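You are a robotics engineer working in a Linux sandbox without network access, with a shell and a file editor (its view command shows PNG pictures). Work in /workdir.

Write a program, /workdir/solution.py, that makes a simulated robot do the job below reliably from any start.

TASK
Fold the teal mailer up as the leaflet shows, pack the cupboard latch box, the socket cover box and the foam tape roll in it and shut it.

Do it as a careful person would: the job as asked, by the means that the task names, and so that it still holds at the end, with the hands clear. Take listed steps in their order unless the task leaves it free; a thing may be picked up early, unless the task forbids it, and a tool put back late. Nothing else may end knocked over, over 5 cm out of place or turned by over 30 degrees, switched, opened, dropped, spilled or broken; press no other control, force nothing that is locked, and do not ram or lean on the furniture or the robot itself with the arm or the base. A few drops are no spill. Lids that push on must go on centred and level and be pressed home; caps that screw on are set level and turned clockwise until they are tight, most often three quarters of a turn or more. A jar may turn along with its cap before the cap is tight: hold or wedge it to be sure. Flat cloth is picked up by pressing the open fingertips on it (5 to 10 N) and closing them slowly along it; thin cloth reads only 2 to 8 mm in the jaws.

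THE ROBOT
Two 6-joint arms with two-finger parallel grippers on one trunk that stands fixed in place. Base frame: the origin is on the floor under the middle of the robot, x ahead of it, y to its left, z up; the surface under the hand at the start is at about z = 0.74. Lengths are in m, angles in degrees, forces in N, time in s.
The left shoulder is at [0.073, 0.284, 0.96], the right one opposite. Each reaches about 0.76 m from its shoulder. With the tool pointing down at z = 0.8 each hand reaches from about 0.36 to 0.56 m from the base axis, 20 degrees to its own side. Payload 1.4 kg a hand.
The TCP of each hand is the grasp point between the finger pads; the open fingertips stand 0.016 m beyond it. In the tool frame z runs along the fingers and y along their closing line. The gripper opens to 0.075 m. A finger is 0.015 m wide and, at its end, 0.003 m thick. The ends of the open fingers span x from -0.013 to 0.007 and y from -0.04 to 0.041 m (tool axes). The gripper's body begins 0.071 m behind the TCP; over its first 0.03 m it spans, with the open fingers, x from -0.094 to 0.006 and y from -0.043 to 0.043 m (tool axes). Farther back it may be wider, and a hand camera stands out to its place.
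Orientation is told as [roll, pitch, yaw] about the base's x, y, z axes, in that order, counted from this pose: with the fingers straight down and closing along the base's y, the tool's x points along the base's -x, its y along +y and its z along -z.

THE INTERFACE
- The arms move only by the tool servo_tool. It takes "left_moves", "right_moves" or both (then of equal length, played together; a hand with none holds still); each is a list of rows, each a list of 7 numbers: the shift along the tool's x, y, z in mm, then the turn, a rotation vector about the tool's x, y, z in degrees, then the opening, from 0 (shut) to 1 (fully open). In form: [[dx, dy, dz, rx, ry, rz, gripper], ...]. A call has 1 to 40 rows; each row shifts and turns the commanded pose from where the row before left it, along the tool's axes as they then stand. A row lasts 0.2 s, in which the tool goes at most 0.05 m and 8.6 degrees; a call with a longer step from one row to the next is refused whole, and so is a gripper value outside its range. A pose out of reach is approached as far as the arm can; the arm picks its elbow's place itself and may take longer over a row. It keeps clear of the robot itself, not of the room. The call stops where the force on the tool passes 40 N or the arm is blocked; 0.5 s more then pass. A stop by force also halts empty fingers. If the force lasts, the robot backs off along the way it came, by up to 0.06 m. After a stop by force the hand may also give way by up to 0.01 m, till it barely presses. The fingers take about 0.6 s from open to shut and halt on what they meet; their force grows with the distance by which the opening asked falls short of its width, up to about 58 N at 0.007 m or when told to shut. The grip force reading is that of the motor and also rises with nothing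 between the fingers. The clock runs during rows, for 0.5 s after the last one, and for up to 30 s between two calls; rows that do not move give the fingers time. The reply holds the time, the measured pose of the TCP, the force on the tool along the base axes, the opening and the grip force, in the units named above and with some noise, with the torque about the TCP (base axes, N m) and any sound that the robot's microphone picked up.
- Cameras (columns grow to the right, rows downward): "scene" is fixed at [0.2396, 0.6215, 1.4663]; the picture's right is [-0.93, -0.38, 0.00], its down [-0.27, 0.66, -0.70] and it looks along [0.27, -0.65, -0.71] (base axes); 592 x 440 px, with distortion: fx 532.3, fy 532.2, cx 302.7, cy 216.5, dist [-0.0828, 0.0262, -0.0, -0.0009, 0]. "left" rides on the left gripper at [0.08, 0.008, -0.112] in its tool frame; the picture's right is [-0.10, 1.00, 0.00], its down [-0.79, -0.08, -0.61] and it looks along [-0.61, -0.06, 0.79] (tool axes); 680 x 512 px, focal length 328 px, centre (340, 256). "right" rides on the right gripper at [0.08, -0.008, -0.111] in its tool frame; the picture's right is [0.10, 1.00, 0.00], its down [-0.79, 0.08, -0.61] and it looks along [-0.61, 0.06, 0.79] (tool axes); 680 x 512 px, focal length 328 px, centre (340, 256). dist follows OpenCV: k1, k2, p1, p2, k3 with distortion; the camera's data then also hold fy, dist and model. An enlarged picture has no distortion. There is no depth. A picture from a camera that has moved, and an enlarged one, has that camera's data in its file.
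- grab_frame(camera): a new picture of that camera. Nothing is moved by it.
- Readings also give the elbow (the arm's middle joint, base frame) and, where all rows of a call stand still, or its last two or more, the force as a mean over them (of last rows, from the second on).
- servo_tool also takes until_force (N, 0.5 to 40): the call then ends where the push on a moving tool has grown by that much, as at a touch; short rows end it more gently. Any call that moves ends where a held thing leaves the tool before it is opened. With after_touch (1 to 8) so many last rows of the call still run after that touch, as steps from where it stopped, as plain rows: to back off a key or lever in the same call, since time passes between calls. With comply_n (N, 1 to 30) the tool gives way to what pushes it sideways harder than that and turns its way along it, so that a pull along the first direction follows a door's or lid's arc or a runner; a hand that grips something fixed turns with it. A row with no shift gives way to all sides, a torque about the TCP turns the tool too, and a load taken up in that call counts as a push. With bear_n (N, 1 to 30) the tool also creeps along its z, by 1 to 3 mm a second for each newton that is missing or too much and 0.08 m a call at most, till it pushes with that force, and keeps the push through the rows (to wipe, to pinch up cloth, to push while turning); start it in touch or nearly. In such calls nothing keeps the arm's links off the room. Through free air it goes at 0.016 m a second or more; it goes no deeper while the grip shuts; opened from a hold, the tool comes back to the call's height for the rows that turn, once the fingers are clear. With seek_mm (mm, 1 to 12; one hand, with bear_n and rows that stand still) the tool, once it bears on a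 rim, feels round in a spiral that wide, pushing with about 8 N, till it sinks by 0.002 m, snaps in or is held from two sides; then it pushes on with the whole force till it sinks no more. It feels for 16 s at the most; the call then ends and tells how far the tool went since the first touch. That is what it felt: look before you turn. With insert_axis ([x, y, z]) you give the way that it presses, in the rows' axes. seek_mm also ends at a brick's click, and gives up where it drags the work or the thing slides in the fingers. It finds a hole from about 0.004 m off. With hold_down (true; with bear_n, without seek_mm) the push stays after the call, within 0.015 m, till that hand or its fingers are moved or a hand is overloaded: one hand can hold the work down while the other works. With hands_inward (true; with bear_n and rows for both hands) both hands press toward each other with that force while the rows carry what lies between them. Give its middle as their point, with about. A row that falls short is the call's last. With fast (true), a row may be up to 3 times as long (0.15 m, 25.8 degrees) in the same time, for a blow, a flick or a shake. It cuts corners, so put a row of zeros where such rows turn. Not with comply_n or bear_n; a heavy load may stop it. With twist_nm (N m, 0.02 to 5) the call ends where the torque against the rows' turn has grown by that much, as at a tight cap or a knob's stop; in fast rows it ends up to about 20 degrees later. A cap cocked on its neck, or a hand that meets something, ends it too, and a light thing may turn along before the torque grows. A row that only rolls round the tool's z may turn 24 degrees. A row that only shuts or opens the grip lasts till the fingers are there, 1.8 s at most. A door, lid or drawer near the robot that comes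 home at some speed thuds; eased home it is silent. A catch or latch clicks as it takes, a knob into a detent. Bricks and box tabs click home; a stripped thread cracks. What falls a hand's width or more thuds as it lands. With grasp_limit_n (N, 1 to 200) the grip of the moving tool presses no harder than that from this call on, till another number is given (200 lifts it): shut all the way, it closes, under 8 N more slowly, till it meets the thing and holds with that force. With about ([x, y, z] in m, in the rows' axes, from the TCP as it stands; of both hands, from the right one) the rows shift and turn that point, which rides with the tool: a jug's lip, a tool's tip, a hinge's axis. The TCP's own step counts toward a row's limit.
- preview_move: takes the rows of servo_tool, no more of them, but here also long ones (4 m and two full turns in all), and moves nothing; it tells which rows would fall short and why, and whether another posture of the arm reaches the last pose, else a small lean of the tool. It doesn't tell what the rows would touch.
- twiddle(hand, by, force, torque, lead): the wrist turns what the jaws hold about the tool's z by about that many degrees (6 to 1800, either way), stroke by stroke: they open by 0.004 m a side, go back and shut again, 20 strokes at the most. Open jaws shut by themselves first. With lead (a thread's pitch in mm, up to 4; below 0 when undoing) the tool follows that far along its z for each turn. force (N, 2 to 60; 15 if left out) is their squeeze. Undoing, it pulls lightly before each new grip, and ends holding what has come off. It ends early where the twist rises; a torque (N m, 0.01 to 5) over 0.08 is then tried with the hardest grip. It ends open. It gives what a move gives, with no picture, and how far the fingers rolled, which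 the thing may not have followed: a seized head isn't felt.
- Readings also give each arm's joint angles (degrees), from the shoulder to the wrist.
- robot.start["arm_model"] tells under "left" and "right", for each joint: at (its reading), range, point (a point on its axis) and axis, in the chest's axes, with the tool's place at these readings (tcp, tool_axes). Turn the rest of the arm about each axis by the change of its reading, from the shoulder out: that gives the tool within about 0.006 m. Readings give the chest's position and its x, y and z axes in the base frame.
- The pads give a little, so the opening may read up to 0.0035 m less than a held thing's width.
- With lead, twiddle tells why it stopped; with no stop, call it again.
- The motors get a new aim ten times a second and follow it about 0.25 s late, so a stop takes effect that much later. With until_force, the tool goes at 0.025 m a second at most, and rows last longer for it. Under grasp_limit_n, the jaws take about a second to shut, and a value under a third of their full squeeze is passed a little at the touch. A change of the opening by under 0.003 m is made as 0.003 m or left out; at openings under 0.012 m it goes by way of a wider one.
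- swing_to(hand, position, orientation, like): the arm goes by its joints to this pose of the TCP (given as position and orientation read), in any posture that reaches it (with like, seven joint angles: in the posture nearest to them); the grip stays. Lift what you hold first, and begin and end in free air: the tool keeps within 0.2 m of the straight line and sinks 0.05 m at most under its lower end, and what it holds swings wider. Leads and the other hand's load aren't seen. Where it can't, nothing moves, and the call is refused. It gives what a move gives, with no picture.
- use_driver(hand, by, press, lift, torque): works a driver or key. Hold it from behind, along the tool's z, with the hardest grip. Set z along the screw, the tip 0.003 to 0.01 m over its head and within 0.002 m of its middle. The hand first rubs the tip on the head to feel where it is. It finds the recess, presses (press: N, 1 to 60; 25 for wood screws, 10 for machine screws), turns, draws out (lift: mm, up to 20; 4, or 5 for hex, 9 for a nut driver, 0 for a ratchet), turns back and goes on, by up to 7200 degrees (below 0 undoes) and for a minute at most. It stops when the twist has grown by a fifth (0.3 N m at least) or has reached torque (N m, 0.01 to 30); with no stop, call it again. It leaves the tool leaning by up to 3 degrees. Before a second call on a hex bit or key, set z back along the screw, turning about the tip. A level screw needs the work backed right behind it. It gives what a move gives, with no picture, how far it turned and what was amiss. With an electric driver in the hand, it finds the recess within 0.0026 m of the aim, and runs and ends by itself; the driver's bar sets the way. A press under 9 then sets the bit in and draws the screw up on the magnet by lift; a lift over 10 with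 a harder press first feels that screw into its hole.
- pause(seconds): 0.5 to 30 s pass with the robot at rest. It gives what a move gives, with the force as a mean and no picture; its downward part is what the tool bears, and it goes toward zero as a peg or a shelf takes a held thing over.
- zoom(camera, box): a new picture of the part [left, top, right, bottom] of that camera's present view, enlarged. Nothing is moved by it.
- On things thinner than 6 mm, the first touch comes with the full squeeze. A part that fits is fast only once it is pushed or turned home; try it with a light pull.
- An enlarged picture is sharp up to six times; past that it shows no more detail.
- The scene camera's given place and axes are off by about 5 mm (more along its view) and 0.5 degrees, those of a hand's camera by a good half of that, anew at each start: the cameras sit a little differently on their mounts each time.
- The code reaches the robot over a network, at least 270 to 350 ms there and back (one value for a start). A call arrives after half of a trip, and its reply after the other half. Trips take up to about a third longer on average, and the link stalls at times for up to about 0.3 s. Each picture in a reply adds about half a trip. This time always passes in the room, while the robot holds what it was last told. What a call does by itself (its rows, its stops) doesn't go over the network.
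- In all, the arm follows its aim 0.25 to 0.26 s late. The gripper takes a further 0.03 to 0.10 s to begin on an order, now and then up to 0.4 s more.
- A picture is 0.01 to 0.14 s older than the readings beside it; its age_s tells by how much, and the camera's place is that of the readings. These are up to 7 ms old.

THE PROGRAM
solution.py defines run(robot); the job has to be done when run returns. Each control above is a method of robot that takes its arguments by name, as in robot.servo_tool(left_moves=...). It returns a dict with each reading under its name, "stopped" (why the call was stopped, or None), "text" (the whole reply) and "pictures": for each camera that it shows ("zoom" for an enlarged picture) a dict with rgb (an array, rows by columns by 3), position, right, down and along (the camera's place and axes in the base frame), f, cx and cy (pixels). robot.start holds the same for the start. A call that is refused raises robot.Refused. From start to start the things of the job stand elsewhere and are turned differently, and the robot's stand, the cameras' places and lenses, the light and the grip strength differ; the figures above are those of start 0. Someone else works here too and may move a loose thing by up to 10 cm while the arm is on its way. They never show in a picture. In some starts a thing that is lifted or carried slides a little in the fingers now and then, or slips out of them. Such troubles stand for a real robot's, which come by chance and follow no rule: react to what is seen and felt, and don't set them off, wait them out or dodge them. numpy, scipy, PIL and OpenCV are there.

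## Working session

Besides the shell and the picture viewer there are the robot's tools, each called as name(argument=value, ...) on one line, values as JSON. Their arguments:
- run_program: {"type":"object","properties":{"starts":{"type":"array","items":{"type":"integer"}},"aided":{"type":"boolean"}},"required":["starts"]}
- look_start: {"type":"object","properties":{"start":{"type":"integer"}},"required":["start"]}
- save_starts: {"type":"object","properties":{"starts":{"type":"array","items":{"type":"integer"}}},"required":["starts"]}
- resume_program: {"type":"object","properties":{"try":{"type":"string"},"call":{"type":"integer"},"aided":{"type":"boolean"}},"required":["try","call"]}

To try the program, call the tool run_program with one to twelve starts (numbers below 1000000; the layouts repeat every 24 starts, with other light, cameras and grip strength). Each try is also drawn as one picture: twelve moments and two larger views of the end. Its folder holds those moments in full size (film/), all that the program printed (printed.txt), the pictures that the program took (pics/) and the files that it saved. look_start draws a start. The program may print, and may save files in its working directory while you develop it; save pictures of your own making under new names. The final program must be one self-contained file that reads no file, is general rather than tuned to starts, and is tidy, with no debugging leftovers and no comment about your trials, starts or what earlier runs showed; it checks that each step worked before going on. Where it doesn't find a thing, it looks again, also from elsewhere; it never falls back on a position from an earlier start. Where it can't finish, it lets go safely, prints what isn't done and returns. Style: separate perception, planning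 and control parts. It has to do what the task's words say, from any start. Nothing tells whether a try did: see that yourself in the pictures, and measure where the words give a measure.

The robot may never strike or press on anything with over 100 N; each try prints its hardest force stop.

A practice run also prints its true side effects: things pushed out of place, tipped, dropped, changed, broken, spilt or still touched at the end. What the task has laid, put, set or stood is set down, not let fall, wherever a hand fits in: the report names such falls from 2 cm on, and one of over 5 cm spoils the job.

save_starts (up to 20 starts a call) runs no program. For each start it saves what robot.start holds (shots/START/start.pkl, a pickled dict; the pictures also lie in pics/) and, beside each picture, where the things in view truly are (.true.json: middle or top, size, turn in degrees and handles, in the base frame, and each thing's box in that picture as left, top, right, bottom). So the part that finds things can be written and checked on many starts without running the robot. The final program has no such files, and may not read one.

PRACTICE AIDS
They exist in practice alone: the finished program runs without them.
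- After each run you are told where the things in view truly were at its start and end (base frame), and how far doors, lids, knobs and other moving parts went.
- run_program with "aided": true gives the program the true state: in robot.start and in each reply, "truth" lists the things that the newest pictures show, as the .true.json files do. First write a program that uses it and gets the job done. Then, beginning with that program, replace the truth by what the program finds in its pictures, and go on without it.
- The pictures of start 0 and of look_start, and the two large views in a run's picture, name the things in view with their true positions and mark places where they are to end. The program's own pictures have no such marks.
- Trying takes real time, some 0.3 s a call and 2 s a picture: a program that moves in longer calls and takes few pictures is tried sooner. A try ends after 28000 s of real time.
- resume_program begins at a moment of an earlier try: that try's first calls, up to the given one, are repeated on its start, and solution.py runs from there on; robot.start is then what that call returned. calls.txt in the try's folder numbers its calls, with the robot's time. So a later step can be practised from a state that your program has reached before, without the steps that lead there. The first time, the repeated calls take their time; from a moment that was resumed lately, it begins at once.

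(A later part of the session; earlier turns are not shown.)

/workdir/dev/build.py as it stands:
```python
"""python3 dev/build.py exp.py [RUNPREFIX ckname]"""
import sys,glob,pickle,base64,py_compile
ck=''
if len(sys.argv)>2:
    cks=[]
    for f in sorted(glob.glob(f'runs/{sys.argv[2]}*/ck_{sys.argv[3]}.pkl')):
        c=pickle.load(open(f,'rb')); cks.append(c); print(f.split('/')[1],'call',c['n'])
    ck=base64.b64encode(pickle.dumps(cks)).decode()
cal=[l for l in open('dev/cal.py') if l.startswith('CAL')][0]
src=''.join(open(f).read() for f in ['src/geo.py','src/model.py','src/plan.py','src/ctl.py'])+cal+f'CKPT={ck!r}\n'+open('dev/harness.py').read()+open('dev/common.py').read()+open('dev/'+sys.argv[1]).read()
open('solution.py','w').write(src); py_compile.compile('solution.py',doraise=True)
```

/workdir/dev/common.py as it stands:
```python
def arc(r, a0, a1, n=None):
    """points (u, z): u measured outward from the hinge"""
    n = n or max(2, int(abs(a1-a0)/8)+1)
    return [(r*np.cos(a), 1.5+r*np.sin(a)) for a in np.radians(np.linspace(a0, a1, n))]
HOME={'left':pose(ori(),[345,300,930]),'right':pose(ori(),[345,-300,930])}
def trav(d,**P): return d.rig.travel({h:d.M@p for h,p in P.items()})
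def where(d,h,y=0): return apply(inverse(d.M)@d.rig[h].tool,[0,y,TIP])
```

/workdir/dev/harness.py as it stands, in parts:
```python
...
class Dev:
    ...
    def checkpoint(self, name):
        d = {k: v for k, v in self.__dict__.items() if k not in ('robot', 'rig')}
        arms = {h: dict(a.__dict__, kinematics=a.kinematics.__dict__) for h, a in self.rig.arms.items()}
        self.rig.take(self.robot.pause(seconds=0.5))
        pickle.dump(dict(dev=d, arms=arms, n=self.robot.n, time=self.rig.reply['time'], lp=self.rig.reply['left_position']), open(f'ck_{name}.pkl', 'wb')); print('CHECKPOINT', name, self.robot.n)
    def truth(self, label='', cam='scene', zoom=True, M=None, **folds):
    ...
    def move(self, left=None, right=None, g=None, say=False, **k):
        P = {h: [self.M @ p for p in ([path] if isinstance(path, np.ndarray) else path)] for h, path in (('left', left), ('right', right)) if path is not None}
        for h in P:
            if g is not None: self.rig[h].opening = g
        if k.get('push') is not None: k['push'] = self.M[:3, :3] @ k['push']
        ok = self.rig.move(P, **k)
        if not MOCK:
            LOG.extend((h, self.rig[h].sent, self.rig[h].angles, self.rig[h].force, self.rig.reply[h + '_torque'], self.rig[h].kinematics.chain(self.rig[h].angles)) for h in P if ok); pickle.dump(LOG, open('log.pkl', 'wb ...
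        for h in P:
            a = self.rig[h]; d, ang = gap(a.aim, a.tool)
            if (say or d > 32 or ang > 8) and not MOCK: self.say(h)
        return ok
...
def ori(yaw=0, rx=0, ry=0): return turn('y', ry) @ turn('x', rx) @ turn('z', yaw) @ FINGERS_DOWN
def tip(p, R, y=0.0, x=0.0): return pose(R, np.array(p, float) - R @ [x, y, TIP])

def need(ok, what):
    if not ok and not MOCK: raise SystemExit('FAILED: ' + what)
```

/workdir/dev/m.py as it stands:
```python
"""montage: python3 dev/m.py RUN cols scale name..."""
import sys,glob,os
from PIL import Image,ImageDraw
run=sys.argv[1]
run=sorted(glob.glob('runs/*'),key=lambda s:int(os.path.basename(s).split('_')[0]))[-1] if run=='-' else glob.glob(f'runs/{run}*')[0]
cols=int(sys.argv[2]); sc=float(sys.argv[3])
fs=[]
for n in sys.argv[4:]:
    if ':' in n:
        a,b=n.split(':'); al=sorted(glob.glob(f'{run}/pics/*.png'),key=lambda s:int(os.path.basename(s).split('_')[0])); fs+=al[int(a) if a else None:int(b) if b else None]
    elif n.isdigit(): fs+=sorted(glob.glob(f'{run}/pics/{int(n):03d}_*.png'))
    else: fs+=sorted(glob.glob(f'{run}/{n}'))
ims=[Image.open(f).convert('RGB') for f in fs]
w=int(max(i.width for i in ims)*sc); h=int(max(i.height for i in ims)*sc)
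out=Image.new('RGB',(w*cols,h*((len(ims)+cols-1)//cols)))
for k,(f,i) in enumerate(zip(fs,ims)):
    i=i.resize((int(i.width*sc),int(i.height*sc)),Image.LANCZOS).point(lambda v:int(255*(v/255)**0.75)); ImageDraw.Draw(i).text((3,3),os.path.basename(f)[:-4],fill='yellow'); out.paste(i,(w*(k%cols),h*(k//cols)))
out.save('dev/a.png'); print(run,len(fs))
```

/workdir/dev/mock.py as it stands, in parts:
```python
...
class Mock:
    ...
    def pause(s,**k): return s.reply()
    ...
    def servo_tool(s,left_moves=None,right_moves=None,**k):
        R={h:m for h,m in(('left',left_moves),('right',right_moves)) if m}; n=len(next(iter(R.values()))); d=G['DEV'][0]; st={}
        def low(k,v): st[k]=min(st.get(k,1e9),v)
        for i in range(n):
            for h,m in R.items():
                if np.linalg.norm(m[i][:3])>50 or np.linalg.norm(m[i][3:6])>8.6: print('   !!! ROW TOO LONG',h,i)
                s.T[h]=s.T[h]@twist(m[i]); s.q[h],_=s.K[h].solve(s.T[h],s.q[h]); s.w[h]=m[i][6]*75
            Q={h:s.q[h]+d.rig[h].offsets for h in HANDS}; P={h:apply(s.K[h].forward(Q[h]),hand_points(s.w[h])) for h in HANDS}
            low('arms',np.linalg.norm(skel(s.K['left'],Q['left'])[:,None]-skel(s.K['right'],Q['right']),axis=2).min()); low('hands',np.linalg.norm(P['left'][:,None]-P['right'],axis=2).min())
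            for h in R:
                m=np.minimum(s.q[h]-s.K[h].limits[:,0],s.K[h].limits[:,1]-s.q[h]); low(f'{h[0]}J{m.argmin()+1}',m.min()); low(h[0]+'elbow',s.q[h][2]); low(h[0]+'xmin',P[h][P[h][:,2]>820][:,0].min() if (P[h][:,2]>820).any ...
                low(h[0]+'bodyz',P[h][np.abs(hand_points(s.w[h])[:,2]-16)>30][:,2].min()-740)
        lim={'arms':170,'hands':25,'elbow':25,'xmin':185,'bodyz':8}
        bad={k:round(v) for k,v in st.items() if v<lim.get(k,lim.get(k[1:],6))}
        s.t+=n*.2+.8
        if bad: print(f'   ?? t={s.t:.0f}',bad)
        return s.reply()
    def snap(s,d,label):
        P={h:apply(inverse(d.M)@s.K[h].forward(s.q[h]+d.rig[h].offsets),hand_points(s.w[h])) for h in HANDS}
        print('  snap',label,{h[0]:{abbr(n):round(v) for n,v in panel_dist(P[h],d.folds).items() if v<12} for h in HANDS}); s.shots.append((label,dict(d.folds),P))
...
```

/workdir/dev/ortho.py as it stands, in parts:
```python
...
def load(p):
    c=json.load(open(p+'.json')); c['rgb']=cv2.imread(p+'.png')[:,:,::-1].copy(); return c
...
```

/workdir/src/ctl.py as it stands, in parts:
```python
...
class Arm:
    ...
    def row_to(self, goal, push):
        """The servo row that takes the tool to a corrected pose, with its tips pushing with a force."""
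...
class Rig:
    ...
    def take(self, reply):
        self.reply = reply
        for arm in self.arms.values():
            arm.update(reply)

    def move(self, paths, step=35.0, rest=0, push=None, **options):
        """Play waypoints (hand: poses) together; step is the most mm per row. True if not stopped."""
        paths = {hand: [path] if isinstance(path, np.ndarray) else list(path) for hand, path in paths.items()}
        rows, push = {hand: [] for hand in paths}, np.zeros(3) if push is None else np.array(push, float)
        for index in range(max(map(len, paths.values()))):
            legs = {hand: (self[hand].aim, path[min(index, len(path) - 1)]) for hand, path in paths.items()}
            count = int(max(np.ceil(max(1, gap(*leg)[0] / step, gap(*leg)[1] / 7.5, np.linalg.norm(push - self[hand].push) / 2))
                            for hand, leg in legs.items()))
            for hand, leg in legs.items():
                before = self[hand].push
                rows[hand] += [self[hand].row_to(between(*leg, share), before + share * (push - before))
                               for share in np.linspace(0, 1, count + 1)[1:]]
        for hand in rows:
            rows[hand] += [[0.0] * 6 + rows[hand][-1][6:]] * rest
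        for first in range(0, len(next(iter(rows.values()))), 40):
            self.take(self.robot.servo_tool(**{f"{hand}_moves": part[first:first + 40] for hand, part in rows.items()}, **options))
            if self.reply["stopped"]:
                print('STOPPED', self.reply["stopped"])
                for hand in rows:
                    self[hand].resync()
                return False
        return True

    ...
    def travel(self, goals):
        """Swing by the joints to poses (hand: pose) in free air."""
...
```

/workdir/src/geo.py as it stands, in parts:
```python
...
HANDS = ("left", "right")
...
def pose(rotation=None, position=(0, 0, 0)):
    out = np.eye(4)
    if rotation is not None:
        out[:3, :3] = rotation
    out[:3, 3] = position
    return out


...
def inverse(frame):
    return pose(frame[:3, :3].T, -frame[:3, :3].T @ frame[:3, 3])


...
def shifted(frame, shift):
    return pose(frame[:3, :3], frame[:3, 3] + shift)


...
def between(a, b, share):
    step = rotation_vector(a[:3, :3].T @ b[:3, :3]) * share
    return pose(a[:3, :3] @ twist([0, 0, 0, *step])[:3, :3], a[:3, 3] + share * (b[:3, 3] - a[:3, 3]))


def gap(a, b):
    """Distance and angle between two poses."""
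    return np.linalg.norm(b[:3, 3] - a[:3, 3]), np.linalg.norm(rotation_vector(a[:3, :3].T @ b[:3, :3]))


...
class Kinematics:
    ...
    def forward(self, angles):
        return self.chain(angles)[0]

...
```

```bash
cd /workdir; for r in 016 017 018 019; do echo == $r; sed -n '/^def run/,$p' runs/${r}_start10/solution.py | cut -c1-260; head -c 1500 runs/${r}_start10/printed.txt; done 2>&1 | head -120; python3 - <<'E'
import pickle,numpy as np
np.set_printoptions(linewidth=200,suppress=True,precision=2)
L=pickle.load(open('runs/021_start10/log.pkl','rb'))
for h,s,q,F,T,(tool,p,a) in L:
    tau=np.cross(a,(tool[:3,3]-p)/1000)@F+a@np.array(T)
    print(h[0],np.array(q-s),tau,tau/np.radians(q-s))
E
```

```text
== 016
def run(robot):
    d=Dev(robot); rig=d.rig
    rig.move({'left':pose(ori(),[330,330,950]),'right':pose(ori(),[330,-250,950])})
    hand='right'; a=rig[hand]; s=1
    for name,R,g,y,press in (('closed v',ori(),0,0,5),('closed v',ori(),0,0,10),('closed v',ori(),0,0,20),('rx25',ori(0,25,0),0,0,8),('rx25',ori(0,25,0),0,0,8),('ry-25',ori(0,0,-25),0,0,8),('ry-25',ori(0,0,-25),0,0,8),('ry+15',ori(0,0,15),0,0,8),('single10',or
        p=apply(d.M,[40,-20,0]); a.opening=g; M0=d.M
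        T=tip(p+[0,0,3-press],R,y=y)
        rig.move({hand:[shifted(T,[0,0,60]),shifted(T,[0,0,press+8])]})
        rig.move({hand:T},step=6)
        G=shifted(T,[0,s*50,0])
        rig.move({hand:G},step=6,rest=2); print(name,press,s); d.say(hand)
        rig.move({hand:[shifted(G,[0,0,press+15]),shifted(G,[0,0,60])]},step=15); d.truth(''); s=-s
    # self-collision data
    rng=np.random.default_rng(0); log=[]
    for L in (tip([400,40,790],ori(0,-20,-15)),tip([380,0,790],ori(-90,-30,0)),tip([330,330,900],ori())):
        rig.move({'right':pose(ori(),[330,-300,900])}); rig.move({'left':L})
        for k in range(40):
            R=ori(rng.uniform(-70,140),rng.uniform(-15,50),rng.uniform(-45,10)); x=rng.uniform(300,500); z=rng.uniform(770,900)
            if L[1,3]>300:
                y=rng.uniform(-350,50); A,B=tip([400,y,z],R),tip([120,y,z],R)
            else: A,B=tip([x,-260,z],R),tip([x,40,z],R)
            P=[a.command]+[between(A,B,u) for u in np.linspace(0,1,39)]
            rows=[[*map(float,D[:3,3]),*map(float,rotation_vector(D[:3,:3])),0.0] for p,q in zip(P,P[1:]) for D in [inverse(p)@q]]
            try: r=robot.preview_move(right_moves=rows)
            except robot.Refused as e: print(e); continue
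            log.append((rig['left'].angles,a.angles,P,r['text']))
    pickle.dump((robot.start['arm_model'],log),open('prev.pkl','wb'))
  [] [379. -50.] 4.0  
closed v 5 1
    t=10.1 r aim [43. 30. -2.] d [ 2.3 -3.3  5.3] ang 0.3 F [-2.1 -2.   0.9] w 0.0
  [] [378. -39.] 4.0  
closed v 10 -1
    t=18.6 r aim [ 37. -70.  -7.] d [ 5.4 16.3  9.3] ang 3.0 F [2.6 2.8 3. ] w 0.0
  [] [378. -59.] 4.5  
closed v 20 1
    t=27.2 r aim [ 44.  30. -17.] d [  0.9 -16.2  19.4] ang 2.4 F [-1.5 -4.1  6.3] w 0.0
  [] [379. -38.] 4.5  
rx25 8 -1
    t=36.3 r aim [ 36. -70.  -5.] d [ 4.4 13.1  8.4] ang 2.8 F [1.8 2.5 0.5] w 0.0
  [] [378. -58.] 4.7  
rx25 8 1
    t=44.8 r aim [44. 30. -5.] d [ 2.  -2.5  9.1] ang 0.7 F [-2.2 -1.6  4. ] w 0.0
  [] [379. -29.] 4.0  
ry-25 8 -1
    t=54.1 r aim [ 37. -70.  -5.] d [11.3 17.2 10.9] ang 4.2 F [1.9 2.7 1.5] w 0.0
  [] [385. -46.] 4.5  
ry-25 8 1
    t=62.5 r aim [44. 30. -5.] d [ 7.  -9.5 10.8] ang 2.3 F [-1.2 -2.8  3. ] w 0.0
  [] [393. -21.] 4.0  
   IK short right 68 [29. 75. 28. 83. 83. 29.]
   IK short right 56 [29. 77. 28. 82. 83. 29.]
   IK short right 44 [29. 80. 28. 82. 83. 29.]
   IK short right 41 [29. 80. 28. 82. 83. 29.]
   IK short right 38 [29. 81. 28. 81. 83. 29.]
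   IK short right 35 [29. 82. 28. 81. 83. 29.]
   IK short right 37 [29. 82. 28. 82. 83. 28.]
   IK short right 12 [28. 92.  7. 88. 83. 28.]
   IK short right 5 [28. 97.  2. 88. 83. 27.]
   IK short right 9 [27. 95.  2. 88. 83. 27.]
   IK short right 19 [27. 87. 16. 88. 83. 26.]
ry+15 8 -1
    t=72.0 r aim [ 37. -70.  -5.] d [ 0.9 11.9 10. ] ang 2.1 F [3.5 3.2 2.7] w 0.0
   IK short right 17 [25. 75. 27. 88. == 017
def run(robot):
    d=Dev(robot); rig=d.rig
    rig.move({'left':pose(ori(),[330,330,950]),'right':pose(ori(),[330,-250,950])})
    c=d.M[:3,3].copy(); dy=90-heading(d.M)
    rig['left'].opening=rig['right'].opening=0
    Pin=tip(c+[0,10,0],ori(0,-30,-20))
    p=apply(d.M,[-138,-90,0]); R=ori(80,20,-5); p1=apply(d.M,[-129,-90,0])
    rig.move({'left':[shifted(Pin,[0,0,100]),shifted(Pin,[0,0,12])],'right':[tip(p+[0,0,100],R),tip(p+[0,0,12],R)]})
    rig.move({'left':shifted(Pin,[0,0,-8]),'right':tip(p+[0,0,-4],R)},step=8)
    path=[tip(apply(about(c+[0,10,0],'z',a),p1)+[0,0,-4],R) for a in np.linspace(0,dy+4,12)]
    rig.move({'right':path},step=12,rest=2); d.say('right'); d.say('left')
    rig.move({'right':[shifted(path[-1],[0,-15,0]),shifted(path[-1],[-30,-60,100])],'left':[shifted(Pin,[0,0,-8]),shifted(Pin,[0,0,40])]})
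    d.truth('turned',M=on_table(c[0],c[1],90))
    d.checkpoint('placed')
    # front wall: right lifts, left holds
    H=ori(-90,-15,25)
    d.move(left=[tip([20,20,60],H),tip([20,20,15],H)],g=0)
    d.move(left=tip([20,20,-22],H),step=10,say=True)
    g=22; R=ori(-90,0,-35); F=lambda x,z,R=R: tip([x,20,z],R,y=-g/2)
    d.move(right=[F(-138,60),F(-138,15)],g=g)
    d.move(right=[F(-136,-6),F(-104,-6)],step=6,say=True)
    d.move(right=F(-104,28),step=8,say=True); d.truth('lifted',front=25)
    d.move(right=F(-135,28),step=10); d.truth('released')
    d.checkpoint('fl')
    R2=ori(-90,0,-55)
    d.move(right=[F(-135,6,R2),F(-112,6,R2)],step=10); d.truth('under')
    a0=5
    for a in (40,60,80,95,105):
        d.move(right=[F(-54-u,z,R2) for u,z in arc(0,58,a0,a)],step=10,say=True); d.truth(f'arc {a}',front=a); a0=a
    d.move(right=F(-110,60,R2),step=10); d.truth('off')
    rig.take(d.robot.pause(seconds=20)); d.truth('later')
    d.checkpoint('front')
  [] [379. -50.] 4.0  
    t=13.9 r aim [ 101. -120.   -4.] d [-4.2 -1.2  8.4] ang 1.4 F [-8.  -1.6  3.7] w 0.0
    t=13.9 l aim [ 1. 10. -8.] d [ 6.2 -5.7 13.8] ang 2.2 F [-0.6  1.9  3.8] w 0.0
  [turned] [436. -12.] 55.2  
CHECKPOINT placed 7
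    t=21.6 l aim [ 20.  20. -22.] d [-2.  -1.7 23.5] ang 1.3 F [-0.4  6.4  9.2] w 0.0
     ~ 28.6 stopped in row 9 (right hand): the force on the tool passed its limit at 40 N (the readings are from after the stop); the commanded pose is now the measured one
STOPPED stopped in row 9 (right hand): the force on the tool passed its limit at 40 N (the readings are from after the stop); the commanded pose is now the measured one
    t=28.6 r aim [-127.   20.    8.] d [0. 0. 0.] ang 0.0 F [ 0.8 -1.9  0.1] w 22.0
    t=30.7 r aim [-95.  20.  34.] d [-0.4  1.  -2.6] ang 0.1 F [-1.  -0.8 -2. ] w 22.0
  [lifted] [436. -13.] 55.2  
  [released] [436. -13.] 55.2  
CHECKPOINT fl 16
  [under] [437. -12.] 55.2  
    t=39.4 r aim [-92.  20.  48.] d [-0.8  1.1 -2.6] ang 0.3 F [-0.8 -2.  -4.9] w 22.0
  [arc 40] [437. -12.] 55.2  
    t=41.7 r aim [-77.  20.  61.] d [-0.3  1.7 -2.5] ang 0.2 F [-0.7  0.6 -2. ] w 22.0
  [arc 60] [437. -12.] 55.2  
    t=44.1 r aim [-58.  20.  68.] d [-0.5  0.9 -2.3] ang 0.3 F [-0.8  0.6 -0.5] w 22.0
  [arc 80] [437. -12.] 55.2  
    t=46.1 r aim [-43.  20.  68.] d [ 1.2 -0.   1.1] ang 1.0 F [-1.3  1.   1.6] w 22.0
  [arc 95] [437. -12.] 55.2  
    t=48.4 r aim [-33.  20.  67.] d [0.6 0.5 1. ] ang 0.8 F [-0.9  0.8  0.1] w 2== 018
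def run(robot):
l [-0.25 -0.2  -0.49  0.53  0.02 -0.21] [-0.25 -1.41 -0.89 -0.22 -0.05  0.02] [  58.34  400.49  105.06  -23.49 -117.6    -5.06]
l [-0.16 -0.27 -0.5   0.67  0.14 -0.14] [-0.13 -0.96 -0.41 -0.06 -0.04  0.02] [ 46.4  202.47  47.33  -5.33 -17.89  -7.59]
l [-0.1  -3.73 -2.43 -5.3  -3.06  1.11] [-0.17 -5.56 -3.61 -1.21 -0.57  0.21] [95.54 85.42 85.29 13.12 10.65 11.06]
r [-0.01 -0.21 -0.32  0.39  0.28 -0.18] [-0.19 -1.25 -0.82  0.02 -0.19  0.06] [805.58 346.94 147.02   2.99 -39.07 -19.58]
r [ 0.   -0.72 -0.12  0.59  0.29 -0.16] [ 0.32 -0.42  1.76  1.57 -0.24 -0.05] [134191.11     33.3    -843.18    152.05    -46.31     17.28]
r [-0.03 -1.04  0.05  0.86  1.07 -0.37] [ 0.02 -0.53  0.15  0.39 -0.03 -0.01] [-54.18  29.58 183.77  26.22  -1.51   1.18]
r [-1.68 -1.59  0.48  1.81  3.02 -1.11] [-2.03 -1.24  0.46  0.92  0.64 -0.27] [69.37 44.75 55.02 29.12 12.25 14.21]
r [-0.19  0.23  0.38 -0.44  1.16 -0.55] [-0.13  0.78  0.72  0.14  0.37 -0.19] [ 39.23 192.82 107.91 -17.52  18.05  19.36]
r [ 0.09  0.33  0.15 -0.43  0.53 -0.08] [ 0.09 -0.43 -1.06 -0.65 -0.07  0.11] [  58.3   -75.64 -396.64   87.2    -7.58  -75.26]
```

```bash
cd /workdir; for r in 014 015; do echo == $r; sed -n '/^def run/,$p' runs/${r}_start10/solution.py | cut -c1-330 | head -22; grep -v '^ *\[\]' runs/${r}_start10/printed.txt | head -14 | cut -c1-160; done
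```

```text
== 014
def run(robot):
    d=Dev(robot); rig=d.rig
    rig.move({'left':pose(ori(),[330,330,950]),'right':pose(ori(),[330,-250,950])})
    goal=on_table(400,-20,90)
    for k in range(2):
        drag(d,'right',goal,at=(-25,0)); d.truth('drag')
    d.checkpoint('placed')
    # front wall: right lifts, left holds
    H=ori(-90,-15,25)
    d.move(right=tip([-200,0,120],ori(-90,0,-30)))
    d.move(left=[tip([20,20,120],H),tip([20,20,15],H)],g=0)
    d.move(left=tip([20,20,-22],H),step=10,say=True)
    g=22; R=ori(-90,0,-35); F=lambda x,z,R=R: tip([x,20,z],R,y=-g/2)
    d.move(right=[F(-138,50),F(-138,15)],g=g)
    d.move(right=[F(-136,-6),F(-104,-6)],step=6,say=True)
    d.move(right=F(-104,28),step=8,say=True); d.truth('lifted')
    d.move(right=F(-135,28),step=10); d.truth('released')
    d.checkpoint('fl')
    t=6.9 r aim [-25.   0.  -9.] d [ 1.1  1.1 11. ] ang 0.6 F [-1.7  0.4  7.1] w 75.0
    t=10.7 r aim [21.  4. -9.] d [ -7.5 -10.6  12.3] ang 3.1 F [-2.6 -1.9  3.3] w 75.0
  [drag] [403. -37.] 8.5  
    t=19.6 r aim [-25.  -0.  -9.] d [ 0.7  1.9 11.5] ang 0.5 F [-2.4 -1.7  5.1] w 75.0
    t=23.1 r aim [-4. -7. -9.] d [ -9.9 -12.5  12.2] ang 4.0 F [ 1.1 -0.6  4.6] w 75.0
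  [drag] [417. -31.] 11.0  
CHECKPOINT placed 14
   IK short right 35 [ 60. -16. 150.  25. 111. 118.]
   IK short right 76 [ 64. -17. 150.  28. 114. 118.]
    t=33.1 r aim [-200.    0.  120.] d [12.8 -1.1 -3.6] ang 17.0 F [ 2.4 -1.5 -2.2] w 75.0
   IK short left 44 [ 30.  75.   9.  88.  64. -39.]
   IK short left 43 [ 33.  77.   9.  88.  62. -45.]
   IK short left 27 [ 33.  80.   9.  88.  62. -45.]
   IK short left 15 [ 33.  84.   9.  88.  62. -45.]
== 015
def run(robot):
    d=Dev(robot); rig=d.rig
    rig.move({'left':pose(ori(),[330,330,950]),'right':pose(ori(),[330,-250,950])})
    hand='right'; a=rig[hand]
    for press,dy in ((28,45),(20,-45)):
        p=apply(d.M,[0,-30,0]); R=ori(40-dy/2)
        rig.move({hand:[tip(p+[0,0,100],R),tip(p+[0,0,12],R)]})
        T=tip(p+[0,0,3-press],R); rig.move({hand:T},step=8); d.say(hand)
        G=about(p,'z',dy)@T
        rig.move({hand:G},step=15,rest=2); d.say(hand)
        rig.move({hand:shifted(G,[0,0,press+15])},step=10)
        rig.move({hand:shifted(G,[0,0,120])}); d.truth(f'turn {dy} press {press}')
    for press,dy,sh in ((14,35,(0,0)),(14,35,(0,0)),(14,0,(30,30)),(20,-35,(-30,-30))):
        c=d.M[:3,3]; P={}
        for h,s in SIDES.items():
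            p=c+turn('z',-dy/2+heading(d.M)*0.2)@[0,s*90,0]; P[h]=tip(p,ori(0,-s*-15,-10)); rig[h].opening=0
        rig.move({h:[shifted(P[h],[0,0,80]),shifted(P[h],[0,0,12])] for h in P})
        rig.move({h:shifted(P[h],[0,0,3-press]) for h in P},step=8); d.say('left'); d.say('right')
        path={h:[shifted(pose(None,[*sh,0])@np.eye(4),[0,0,0])[:3,3]*u for u in (0,)] for h in P}
        for h in P:
            p=apply(P[h],[0,0,TIP]); path[h]=[tip(apply(about(c,'z',dy*u),p)+[sh[0]*u,sh[1]*u,3-press],P[h][:3,:3]) for u in (.25,.5,.75,1)]
        rig.move(path,step=12,rest=2); d.say('left'); d.say('right')
    t=7.2 r aim [ -0. -30. -25.] d [ 0.3  2.3 26.4] ang 0.3 F [-5.5 -3.2 12.7] w 75.0
    t=9.8 r aim [ -0. -30. -25.] d [11.4 12.9 26.7] ang 3.5 F [ 4.2  2.4 12.3] w 75.0
  [turn 45 press 28] [378. -50.] 5.8  
    t=17.1 r aim [  0. -30. -17.] d [ 0.9  2.9 18.8] ang 0.7 F [-1.6 -1.1  9.3] w 75.0
    t=19.8 r aim [  0. -30. -17.] d [ 4.2  3.8 19.1] ang 1.4 F [3.9 1.4 8.3] w 75.0
  [turn -45 press 20] [381. -49.] 2.9  
    t=27.5 l aim [ 31.  85. -11.] d [ -7.5  38.7 104.9] ang 2.7 F [1.  0.4 2.4] w 0.0
    t=27.5 r aim [-31. -85. -11.] d [ 2.3  5.3 87.7] ang 2.8 F [ 0.2 -0.3  0.8] w 0.0
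     ~ 28.6 stops so far: 1 | stopped in row 2 (left hand): the arm was blocked (arm near the other arm); the commanded pose is now the measured one
STOPPED stopped in row 2 (left hand): the arm was blocked (arm near the other arm); the commanded pose is now the measured one
    t=28.6 l aim [ 22. 124.  93.] d [0. 0. 0.] ang 0.0 F [-1.   0.2 -0.1] w 0.0
    t=28.6 r aim [-29. -80.  77.] d [0. 0. 0.] ang 0.0 F [0.8 0.3 0.4] w 0.0
     ~ 29.7 stops so far: 1
     ~ 31.2 stops so far: 1
```

```bash
cd /workdir; for r in 012 013; do echo == $r; sed -n '/^def run/,$p' runs/${r}_start10/solution.py | cut -c1-260 | head -24; head -c 1800 runs/${r}_start10/printed.txt; done
```

```text
== 012
def run(robot):
    b=Bot2(robot)
    L=ori(-90,-20,0)
    b.move(left=[tip([0,30,150],L),tip([0,30,20],L)],g=0,quiet=True,step=0.04)
    b.move(left=tip([0,30,-25],L),step=0.01)
    r,g={10:(ori(0,20,0),0.3),21:(ori(90,4,0),0),23:(ori(0,5,0),0.3)}[b.st]
    F=lambda y,z: ftip([0,y,z],r,g,x=0.006 if b.st==21 else 0)
    if b.st==21:
        r=ori(-75,4,0); F=lambda y,z: ftip([0,y,z],r,g,x=0.006)
    b.move(right=[F(-262,120),F(-262,20)],g=g,quiet=True,step=0.04)
    for p in ((-258,-5),(-240,-4),(-228,-3),(-228,5),(-228,12),(-228,25),(-218,55)):
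        b.move(right=F(*p),step=0.005)
        if p[1] in(-3,12,55): b.truth('right',[260,150,420,270])
    for p in ([(-180,55)],[(-140,55)],[(-200,55)],[(-100,55)],[(-200,55)]):
        b.move(right=[F(*q) for q in p],step=0.015,quiet=True)
        b.truth('right')
t=5.8 l aim [0.0, 30.0, -25.0] d [0.8, -2.3, 27.5] F [-6.5, 5.1, 13.7] w 0.0
t=9.9 r aim [-0.0, -247.0, -1.0] d [0.9, -1.5, 5.1] F [-1.2, -1.7, 4.1] w 0.0222
t=11.6 r aim [-0.0, -229.0, -0.0] d [2.9, -8.8, 4.5] F [5.1, -3.8, 2.5] w 0.0222
t=13.1 r aim [-0.0, -217.0, 1.0] d [3.3, -15.2, 3.1] F [2.1, -5.6, 3.7] w 0.0225
   TRUTH [0.379, -0.05, 0.741] -86.0 0 {}
t=14.9 r aim [-0.0, -217.0, 9.0] d [2.3, -14.6, -4.0] F [3.4, -4.3, -1.0] w 0.0225
t=16.2 r aim [-0.0, -217.0, 16.0] d [2.3, -14.5, -4.8] F [-0.1, -3.7, -2.1] w 0.0225
   TRUTH [0.379, -0.05, 0.741] -86.0 0 {'riw': 0.7, 'rwt': 0.9, 'row': 1.7}
t=18.2 r aim [-0.0, -217.0, 29.0] d [2.0, -13.7, -4.9] F [1.5, -3.1, -1.2] w 0.0222
t=20.5 r aim [-0.0, -207.0, 59.0] d [2.1, -14.1, -4.8] F [0.0, -3.1, -0.8] w 0.0225
   TRUTH [0.379, -0.05, 0.741] -86.0 0 {'riw': 10.1, 'rwt': 10.7, 'row': 9.1}
   TRUTH [0.379, -0.05, 0.741] -86.0 0 {'riw': 44.4, 'rwt': 16.0}
   TRUTH [0.379, -0.05, 0.741] -86.0 0 {'riw': 40.1, 'rwt': 5.7}
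   TRUTH [0.379, -0.05, 0.741] -86.0 0 {'riw': 40.1, 'rwt': 5.7}
   TRUTH [0.379, -0.05, 0.741] -86.0 0 {'rwt': 5.7, 'riw': 40.1}
   TRUTH [0.379, -0.05, 0.741] -86.0 0 {'riw': 40.1, 'rwt': 5.7}
== 013
def run(robot):
    b=Bot2(robot)
    if b.st!=23:
        L=ori(-90,-20,0)
        b.move(left=[tip([0,30,150],L),tip([0,30,20],L)],g=0,quiet=True,step=0.04)
        b.move(left=tip([0,30,-25],L),step=0.01,quiet=True)
    else:
        L=ori(0,0,-15)
        L=ori(-90,-10,-15)
        b.move(left=[tip([90,0,150],L),tip([90,0,20],L)],g=0,quiet=True,step=0.04)
        b.move(left=tip([90,0,-30],L),step=0.01,quiet=True)
    g=0.3
    for tilt,dz,pre,sp in [(t,dz,pre,sp) for dz,pre,sp in ((-5,20,0.006),(-8,26,0.010)) for t in (10,20,30,40,50)]:
        if b.st!=23:
            r=ori(0,tilt,0); F=lambda u,z: ftip([0,-244+u,z],r,g)
        else:
            r=ori(90,0,-tilt); F=lambda u,z: ftip([-126.5+u,-22,z],r,g,side=1)
        b.move(right=[F(-12,60),F(-12,15)] if tilt==10 else F(-12,15),g=g,quiet=True,step=0.04)
        b.move(right=[F(-10,dz),F(pre,dz)],step=0.006,quiet=True)
        p0=b.tipat('right',1 if b.st==23 else -1)
        b.move(right=F(pre,24 if b.st!=23 else 16),step=sp,quiet=True)
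        p1=b.tipat('right',1 if b.st==23 else -1)
        print(tilt,dz,pre,p0.round(1),p1.round(1),b.r['right_wrist_force'],end='')
        b.truth('right')
10 -5 20 [   1.4 -242.7   -0.4] [   1.4 -241.2   20.3] [6.6, -5.3, -2.4]   TRUTH [0.379, -0.05, 0.741] -86.0 0 {'riw': 3.0, 'rwt': 3.3, 'row': 4.4}
20 -5 20 [ 3.800e+00 -2.423e+02  1.000e-01] [   3.1 -241.6   19.1] [2.1, -3.4, -3.2]   TRUTH [0.379, -0.05, 0.741] -86.0 0 {'riw': 3.1, 'rwt': 3.4, 'row': 4.2}
30 -5 20 [   3.1 -242.8    1.2] [   2.4 -241.3   17.6] [2.0, -4.6, -2.4]   TRUTH [0.379, -0.05, 0.741] -86.0 0 {'riw': 2.7, 'rwt': 3.0, 'row': 3.9}
40 -5 20 [   5.2 -237.5    2.1] [   1.2 -233.5   19. ] [-2.8, -0.6, -1.8]   TRUTH [0.379, -0.05, 0.741] -86.0 0 {'riw': 3.6, 'rwt': 4.0, 'row': 6.8}
50 -5 20 [   4.  -242.6    2.7] [   4.2 -242.3   15.5] [2.0, -4.2, -3.6]   TRUTH [0.379, -0.05, 0.741] -86.0 0 {'riw': 2.5, 'rwt': 2.7, 'row': 2.5}
10 -8 26 [   2.3 -242.5   -0.3] [   1.3 -241.1   20.5] [-1.4, -4.9, -1.4]   TRUTH [0.379, -0.05, 0.741] -86.0 0 {'riw': 4.5, 'rwt': 4.8, 'row': 3.1}
20 -8 26 [ 3.600e+00 -2.425e+02 -2.000e-01] [   2.7 -241.5   18.4] [1.2, -4.3, -1.1]   TRUTH [0.379, -0.05, 0.741] -86.0 0 {'riw': 3.4, 'rwt': 3.7, 'row': 3.6}
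30 -8 26 [   3.4 -242.5    0.7] [   2.8 -240.5   17.8] [5.6, -5.0, -3.2]   TRUTH [0.379, -0.05, 0.741] -86.0 0 {'riw': 4.5, 'rwt': 4.7, 'row': 2.8}
40 -8 26 [   5.5 -242.1    1.4] [   4.9 -240.9   16.9] [6.7, -10.2, -3.8]   TRUTH [0.379, -0.05, 0.741] -86.0 0 {'riw': 4.1, 'rwt': 4.2, 'row': 1.7}
50 -8 26 [   4.8 -242.3    2.5] [   4.4 -242.1   12.1] [1.3, -6.8, -1.5]   TRUTH [0.379, -0.05, 0.741] -86.0 0 {'riw': 2.3, 'rwt': 2.5, 'row': 1.3}
```

```bash
cd /workdir; cut -c1-170 runs/013_start23/printed.txt | head -14
cat > dev/e1.py <<'E'
def run(robot):
    d=Dev(robot); rig=d.rig
    H=ori(-90,-15,25)
    trav(d,left=tip([20,20,80],H))
    d.move(left=[tip([20,20,15],H)],g=0)
    d.move(left=tip([20,20,1],H),step=5)
    d.move(left=tip([20,20,1],H),push=[0,0,-12]); d.truth('held')
    g=22; rig['right'].opening=g
    first=True
    for tilt,Y,N in ((25,25,4),(10,40,4),(10,40,7),(25,60,4),(40,40,5),(10,-40,4)):
        R=ori(-90,0,-tilt); F=lambda x,z: tip([x,Y,z],R,y=-g/2)
        if first: trav(d,right=F(-140,60)); first=False
        d.move(right=[F(-140,25),F(-140,12)],g=g)
        d.move(right=[F(-139,0),F(-126,0)],step=5,push=[0,0,-2])
        d.move(right=F(-125,0),push=[N,0,-1]); p0=where(d,'right',-g/2); f0=inverse(d.M)[:3,:3]@rig['right'].force
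        if Y==25: d.robot.zoom(camera='right',box=[220,200,460,380])
        d.move(right=F(-124,8),step=3,push=[N,0,1]); p1=where(d,'right',-g/2); 
        print(tilt,Y,N,p0,f0,p1); d.truth('',cam='right')
        d.move(right=F(-121,22),step=4,push=[N,0,1.5]); print(where(d,'right',-g/2)); d.truth('',cam='right')
        d.move(right=F(-140,25),step=10)
        if d.folds['front']>12: break
E
python3 dev/build.py e1.py 020 placed && python3 dev/mock.py 020 placed | grep -v snap
```

```text
10 -5 20 [-100.7  -98.6  129.3] [-109.4  -99.8  140.9] [1.4, -0.8, -0.9]   TRUTH [0.401, -0.022, 0.742] -88.0 0 {}
20 -5 20 [-127.8  -83.2  146.5] [-125.7  -83.9  165.9] [0.5, 0.0, -1.5]   TRUTH [0.401, -0.022, 0.742] -88.0 0 {}
30 -5 20 [-146.4  -64.6  178.8] [-141.1  -68.9  195.4] [0.6, 0.3, -1.2]   TRUTH [0.401, -0.022, 0.742] -88.0 0 {}
40 -5 20 [-151.8  -59.3  204.5] [-145.   -66.4  221.5] [-1.0, -0.5, -2.2]   TRUTH [0.401, -0.022, 0.742] -88.0 0 {}
50 -5 20 [-156.2  -54.   246.9] [-153.9  -56.5  257.9] [-1.6, -0.4, -1.2]   TRUTH [0.401, -0.022, 0.742] -88.0 0 {}
10 -8 26 [-129.1  -85.4  244.2] [-123.3  -89.3  265.7] [-3.4, -2.0, -3.1]   TRUTH [0.402, -0.022, 0.742] -88.0 0 {}
20 -8 26 [-128.2  -83.5  241.1] [-123.5  -87.9  265.2] [-3.3, -2.6, -5.0]   TRUTH [0.402, -0.022, 0.742] -88.0 0 {}
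30 -8 26 [-127.6  -82.5  239.9] [-123.1  -87.4  263.3] [-1.5, -1.4, -2.4]   TRUTH [0.402, -0.022, 0.742] -88.0 0 {}
40 -8 26 [-141.   -67.1  273. ] [-141.3  -67.5  273.3] [2.8, -1.6, 1.5]   TRUTH [0.402, -0.023, 0.742] -88.0 0 {}
50 -8 26 [-142.7  -65.2  273.6] [-142.5  -65.3  273.7] [3.6, 5.2, 4.6]   TRUTH [0.402, -0.023, 0.742] -88.0 0 {}
020_start10 call 35
   ?? t=99 {'lbodyz': -18}
25 25 4 [-108.7   25.1    3.5] [0. 0. 0.] [-104.5   23.6   16.9]
[-100.7   23.2   32.3]
10 40 4 [-105.1   36.9    2. ] [0. 0. 0.] [-102.    35.6   14.3]
[-98.4  35.4  29.4]
10 40 7 [-89.4  34.5   5.9] [0. 0. 0.] [-86.3  33.3  18.3]
[-82.8  33.2  33.4]
25 60 4 [-109.8   59.3    3.9] [0. 0. 0.] [-105.5   57.9   16.6]
[-101.7   57.6   31.9]
40 40 5 [-109.7   42.5    5.6] [0. 0. 0.] [-105.1   41.4   20. ]
[-101.2   41.1   35.7]
10 -40 4 [-102.8  -40.8    1. ] [0. 0. 0.] [-99.7 -42.5  14.9]
[-96.2 -42.8  30.5]
```

resume_program(try="020_start10", call=35, aided=true)

```text
start 10: the program ran to its end; ended at 136 s after 31 calls; force stops 0; side effects: kit mailer is still touched; picture: runs/022_start10/film.png
truly, at the start (base frame, m): teal mailer middle [0.379, -0.05, 0.741], turned -86.0 degrees; cupboard latch box middle [0.507, 0.376, 0.749], turned -176.0 degrees; teal mailer inside top [0.382, -0.049, 0.743], turned -86.0 degrees; socket cover box middle [0.301, -0.363, 0.748], turned 26.0 degrees; foam tape roll middle [0.462, -0.394, 0.748], turned 134.0 degrees; teal mailer left front ear middle [0.281, 0.057, 0.741], turned to -0.0 degrees (shut 90.0, open 0.0); teal mailer right inner wall middle [0.394, -0.258, 0.741], turned to 0.0 degrees (shut 90.0, open 0.0); teal mailer right wall top middle [0.391, -0.219, 0.741], turned to 0.0 degrees (shut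 90.0, open 0.0); teal mailer front wall middle [0.289, -0.056, 0.741], turned to -0.0 degrees (shut 90.0, open 0.0); teal mailer right outer wall middle [0.388, -0.179, 0.741], turned to -0.0 degrees (shut 90.0, open 0.0); teal mailer left outer wall middle [0.369, 0.08, 0.741], turned to -0.0 degrees (shut 90.0, open 0.0); teal mailer right front ear middle [0.298, -0.17, 0.741], turned to -0.0 degrees (shut 90.0, open 0.0); teal mailer left wall top middle [0.366, 0.12, 0.741], turned to 0.0 degrees (shut 90.0, open 0.0); teal mailer left inner wall middle [0.363, 0.159, 0.741], turned to 0.0 degrees (shut 90.0, open 0.0); teal mailer right back ear middle [0.476, -0.157, 0.741], turned to 0.0 degrees (shut 90.0, open 0.0); teal mailer left back ear middle [0.459, 0.071, 0.741], turned to 0.0 degrees (shut 90.0, open 0.0)
truly, at the end (base frame, m): teal mailer middle [0.417, -0.017, 0.741], turned 3.0 degrees; cupboard latch box middle [0.507, 0.376, 0.749], turned -176.0 degrees; teal mailer inside top [0.417, -0.013, 0.743], turned 3.0 degrees; teal mailer back wall middle [0.412, 0.074, 0.741], turned to 0.0 degrees (shut 90.0, open 0.0); teal mailer front wall middle [0.422, -0.107, 0.741], turned to -0.0 degrees (shut 90.0, open 0.0); teal mailer left front ear middle [0.308, -0.112, 0.742], turned to 0.0 degrees (shut 90.0, open 0.0); teal mailer left back ear middle [0.298, 0.065, 0.742], turned to 0.0 degrees (shut 90.0, open 0.0); teal mailer left outer wall middle [0.287, -0.024, 0.741], turned to 0.0 degrees (shut 90.0, open 0.0); teal mailer right back ear middle [0.525, 0.079, 0.742], turned to 0.0 degrees (shut 90.0, open 0.0); teal mailer right outer wall middle [0.547, -0.009, 0.741], turned to 0.0 degrees (shut 90.0, open 0.0); teal mailer lid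 middle [0.407, 0.162, 0.741], turned to -0.0 degrees (shut 90.0, open 0.0); teal mailer left wall top middle [0.247, -0.027, 0.742], turned to -0.0 degrees (shut 90.0, open 0.0); teal mailer right front ear middle [0.536, -0.099, 0.742], turned to 0.0 degrees (shut 90.0, open 0.0); teal mailer left lid wing middle [0.298, 0.155, 0.742], turned to 0.0 degrees (shut 90.0, open 0.0); teal mailer right wall top middle [0.586, -0.007, 0.742], turned to 0.0 degrees (shut 90.0, open 0.0); teal mailer left inner wall middle [0.208, -0.029, 0.741], turned to -0.0 degrees (shut 90.0, open 0.0)
truly, parts that move: teal mailer left front ear turns from 90 (shut) to 0 (open) degrees: -0 at the start, -0 to -0 on the way, 0 at the end; teal mailer right inner wall turns from 90 (shut) to 0 (open) degrees: 0 at the start, 0 to 0 on the way, 0 at the end; teal mailer right wall top turns from 90 (shut) to 0 (open) degrees: 0 at the start, 0 to 0 on the way, 0 at the end; teal mailer front wall turns from 90 (shut) to 0 (open) degrees: -0 at the start, -0 to 13.6 on the way, -0 at the end; teal mailer right outer wall turns from 90 (shut) to 0 (open) degrees: -0 at the start, -0 to -0 on the way, 0 at the end; teal mailer left outer wall turns from 90 (shut) to 0 (open) degrees: -0 at the start, -0 to -0 on the way, 0 at the end; teal mailer right front ear turns from 90 (shut) to 0 (open) degrees: -0 at the start, -0 to -0 on the way, 0 at the end; teal mailer left wall top turns from 90 (shut) to 0 (open) degrees: 0 at the start, 0 to 0 on the way, -0 at the end
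  [held] [417. -17.] 93.3  
25 25 4 [-125.4   25.7    1.6] [-3.7 -3.8  2.4] [-124.7   25.7    4.9]
  [] [417. -17.] 93.3  front=2
[-103.2   24.2   28.8]
  [] [417. -17.] 93.3  
10 40 4 [-124.8   40.5    0.2] [-6.9  8.5  3.4] [-124.7   40.1    5.4]
  [] [417. -17.] 93.3  front=4
[-101.5   36.2   27.2]
  [] [417. -17.] 93.3  
10 40 7 [-123.8   41.8    0.5] [-7.6  4.1  1.8] [-123.3   41.7    5.1]
  [] [417. -17.] 93.3  front=3
[-121.2   41.8   18.3]
  [] [417. -17.] 93.3  front=14
```

```bash
cd /workdir; ls runs/022_start10/pics/*.png; python3 dev/m.py 022 2 0.8 'pics/*zoom.png' 'pics/07*right.png'
```

```text
runs/022_start10/pics/056_zoom.png
runs/022_start10/pics/062_zoom.png
runs/022_start10/pics/065_right.png
runs/022_start10/pics/067_right.png
runs/022_start10/pics/074_right.png
runs/022_start10/pics/077_right.png
runs/022_start10/pics/084_right.png
runs/022_start10/pics/086_right.png
runs/022_start10 4
```

View /workdir/dev/a.png

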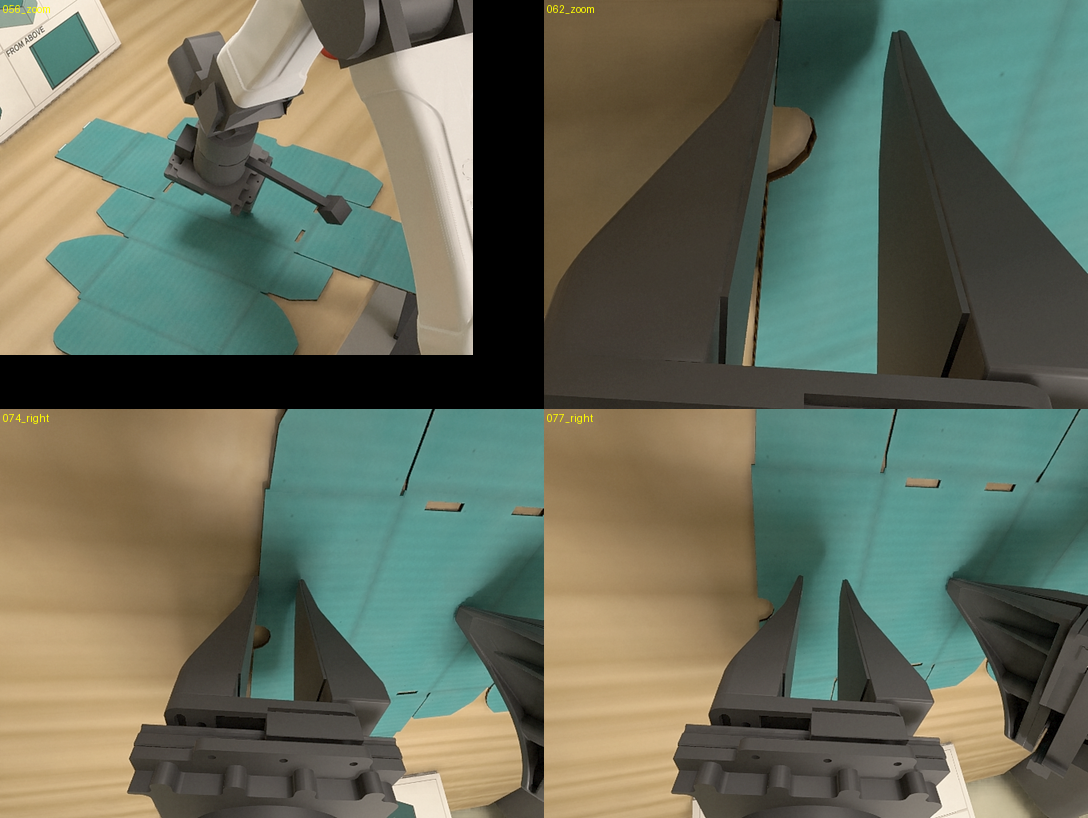

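```bash
cd /workdir; python3 - <<'E'
s=open('src/ctl.py').read()
a=s.index("    def move(self"); b=s.index("        for hand in rows:\n            rows[hand] += [[0.0]")
s=s[:a]+'''    def move(self, paths, step=35.0, rest=0, **options):
        """Play waypoints together (hand: poses, or pairs of pose and push); step is the most mm per row."""
        paths = {hand: [point if isinstance(point, tuple) else (point, np.zeros(3))
                        for point in (path if isinstance(path, list) else [path])] for hand, path in paths.items()}
        rows = {hand: [] for hand in paths}
        for index in range(max(map(len, paths.values()))):
            legs = {hand: (self[hand].aim, self[hand].push, *path[min(index, len(path) - 1)]) for hand, path in paths.items()}
            count = int(np.ceil(max(max(1, gap(a, b)[0] / step, gap(a, b)[1] / 7.5, np.linalg.norm(g - f) / 2)
                                    for a, f, b, g in legs.values())))
            for hand, (a, f, b, g) in legs.items():
                rows[hand] += [self[hand].row_to(between(a, b, share), f + share * (g - f))
                               for share in np.linspace(0, 1, count + 1)[1:]]
'''+s[b:]
open('src/ctl.py','w').write(s)
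s=open('dev/harness.py').read()
a=s.index("        P = {h: [self.M @ p"); b=s.index("        for h in P:\n            if g is not None")
s=s[:a]+"        P = {h: [(self.M @ p[0], self.M[:3, :3] @ p[1]) if isinstance(p, tuple) else self.M @ p for p in (path if isinstance(path, list) else [path])] for h, path in (('left', left), ('right', right)) if path is not None}\n"+s[b:]
a=s.index("        if k.get('push')"); b=s.index("        for h in P:\n            a = self.rig[h]; d, ang")
s=s[:a]+"        ok = self.rig.move(P, **k)\n"+s[b:]
open('dev/harness.py','w').write(s)
s=open('dev/mock.py').read()
s=s.replace("Q={h:s.q[h]+d.rig[h].offsets for h in HANDS};","Q={h:d.rig[h].offsets+(d.rig[h].posture if np.any(d.rig[h].push) and (h not in R or i==n-1) else s.q[h]) for h in HANDS};")
s=s.replace("s.K[h].forward(s.q[h]+d.rig[h].offsets),hand_points","d.rig[h].aim,hand_points")
s=s.replace("low(h[0]+'bodyz',P[h]","low(h[0]+'bodyz',99*np.any(d.rig[h].push)+P[h]")
open('dev/mock.py','w').write(s)
E
cat > dev/e1.py <<'E'
def hold(d,h,p,R,N=16):
    d.rig[h].opening=0; trav(d,**{h:tip([p[0],p[1],110],R)})
    d.move(**{h:[tip([*p,15],R)]},g=0)
    d.move(**{h:[tip([*p,2],R),(tip([*p,2],R),[0,0,-N])]},step=5,say=True)
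def unhold(d,h,up=110):
    A=inverse(d.M)@d.rig[h].aim; d.move(**{h:[A,shifted(A,[0,0,20]),A@pose(None,[0,0,-up])]})
def run(robot):
    d=Dev(robot); rig=d.rig
    hold(d,'left',(20,20),ori(-90,-15,25)); d.truth('held')
    g=40; rig['right'].opening=g; N=9
    R=ori(-90,0,-14); F=lambda x,z,R=R,g=g: tip([x,40,z],R,y=-g/2)
    trav(d,right=F(-140,60)); d.move(right=[F(-140,12)],g=g)
    d.move(right=[(F(-139,0),[0,0,-2]),(F(-126,0),[0,0,-2]),(F(-125,0),[N,0,-2])]+[(F(-54-u,z-1.5),[N*(1-z/100),0,1.5]) for u,z in arc(71,4,42)],step=7,say=True); d.truth('lifted',front=42)
    R2=ori(-90,0,-35); F2=lambda x,z: tip([x,40,z],R2)
    d.move(right=[F(-110,46),F(-135,40)],step=12); d.truth('released'); need(d.folds['front']>15,'lift')
    d.move(right=[F2(-140,30),F2(-122,14)],step=15,g=0); d.truth('under')
    a0=15
    for a in (60,90,100,106):
        d.move(right=[F2(-54-u,z) for u,z in arc(60,a0,a)],step=10,say=True); d.truth(f'arc {a}',front=a); a0=a
    d.move(right=F2(-90,65),step=10); d.truth('off')
    unhold(d,'left'); rig.travel(HOME)
    rig.take(d.robot.pause(seconds=10)); d.truth('later')
    d.checkpoint('front')
    hold(d,'right',(-10,20),ori(90,-10,-12)); d.truth('held')
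    rig['left'].opening=g; N=5
    R=ori(90,0,14); F=lambda x,z,R=R,g=g: tip([x,10,z],R,y=-g/2)
    trav(d,left=F(312,60)); d.move(left=[F(312,12)],g=g)
    d.move(left=[(F(311,0),[0,0,-2]),(F(298,0),[0,0,-2]),(F(297,0),[-N,0,-2])]+[(F(54+u,z-1.5),[-N*(1-z/200),0,.5]) for u,z in arc(243,1,14,5)],step=9,say=True); d.truth('lifted',back=14)
    d.move(left=[(F(54+u,z-1.5),[-3,0,.5]) for u,z in arc(241,16,28,3)],step=12,say=True); d.truth('lifted',back=28)
    d.move(left=[F(270,112),F(315,100)],step=15); d.truth('released')
    d.checkpoint('bl')
E
python3 dev/build.py e1.py 020 placed && python3 dev/mock.py 020 placed | grep -v '^    t='
```

```text
020_start10 call 35
  snap held {'l': {'base': 0}, 'r': {}}
  snap lifted {'l': {'base': 0}, 'r': {'front': 0}}
  snap released {'l': {'base': 0}, 'r': {'front': 6}}
  snap under {'l': {'base': 0}, 'r': {}}
  snap arc 60 {'l': {'base': 0}, 'r': {'front': 0}}
  snap arc 90 {'l': {'base': 0}, 'r': {'front': 0}}
  snap arc 100 {'l': {'base': 0}, 'r': {'front': 0}}
  snap arc 106 {'l': {'base': 0}, 'r': {'front': 0}}
  snap off {'l': {'base': 0}, 'r': {}}
   ?? t=123 {'lbodyz': -22}
  snap later {'l': {}, 'r': {}}
CHECKPOINT front 52Traceback (most recent call last):
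  File "/workdir/dev/mock.py", line 64, in <module>
    m=Mock(st,ck); G['SNAP']=m.snap; os.chdir('/tmp'); G['run'](m); os.chdir('/workdir')
                                                       ~~~~~~~~^^^
  File "<string>", line 528, in run
  File "<string>", line 506, in hold
  File "<string>", line 503, in trav
  File "<string>", line 410, in travel
RuntimeError: travel: out of reach [('right', array([395., -32., 865.]))]
```

```bash
cd /workdir; sed -i 's/ori(90,-10,-12)/ori(-90,-10,-12)/; s/R=ori(90,0,14); F=lambda x,z,R=R,g=g: tip(\[x,10,z\],R,y=-g\/2)/R=ori(-90,0,14); F=lambda x,z,R=R,g=g: tip([x,10,z],R,y=g\/2)/' dev/e1.py; python3 dev/build.py e1.py 020 placed && python3 dev/mock.py 020 placed | grep -v '^    t=' | tail -8
```

```text
020_start10 call 35
   ?? t=123 {'lbodyz': -22}
  snap later {'l': {}, 'r': {}}
CHECKPOINT front 52
  snap held {'l': {}, 'r': {'base': 0, 'front': 0}}
  snap lifted {'l': {'flap': 0}, 'r': {'base': 0, 'front': 0}}
  snap lifted {'l': {'flap': 0}, 'r': {'base': 0, 'front': 0}}
  snap released {'l': {'flap': 3}, 'r': {'base': 0, 'front': 0}}
CHECKPOINT bl 61
```

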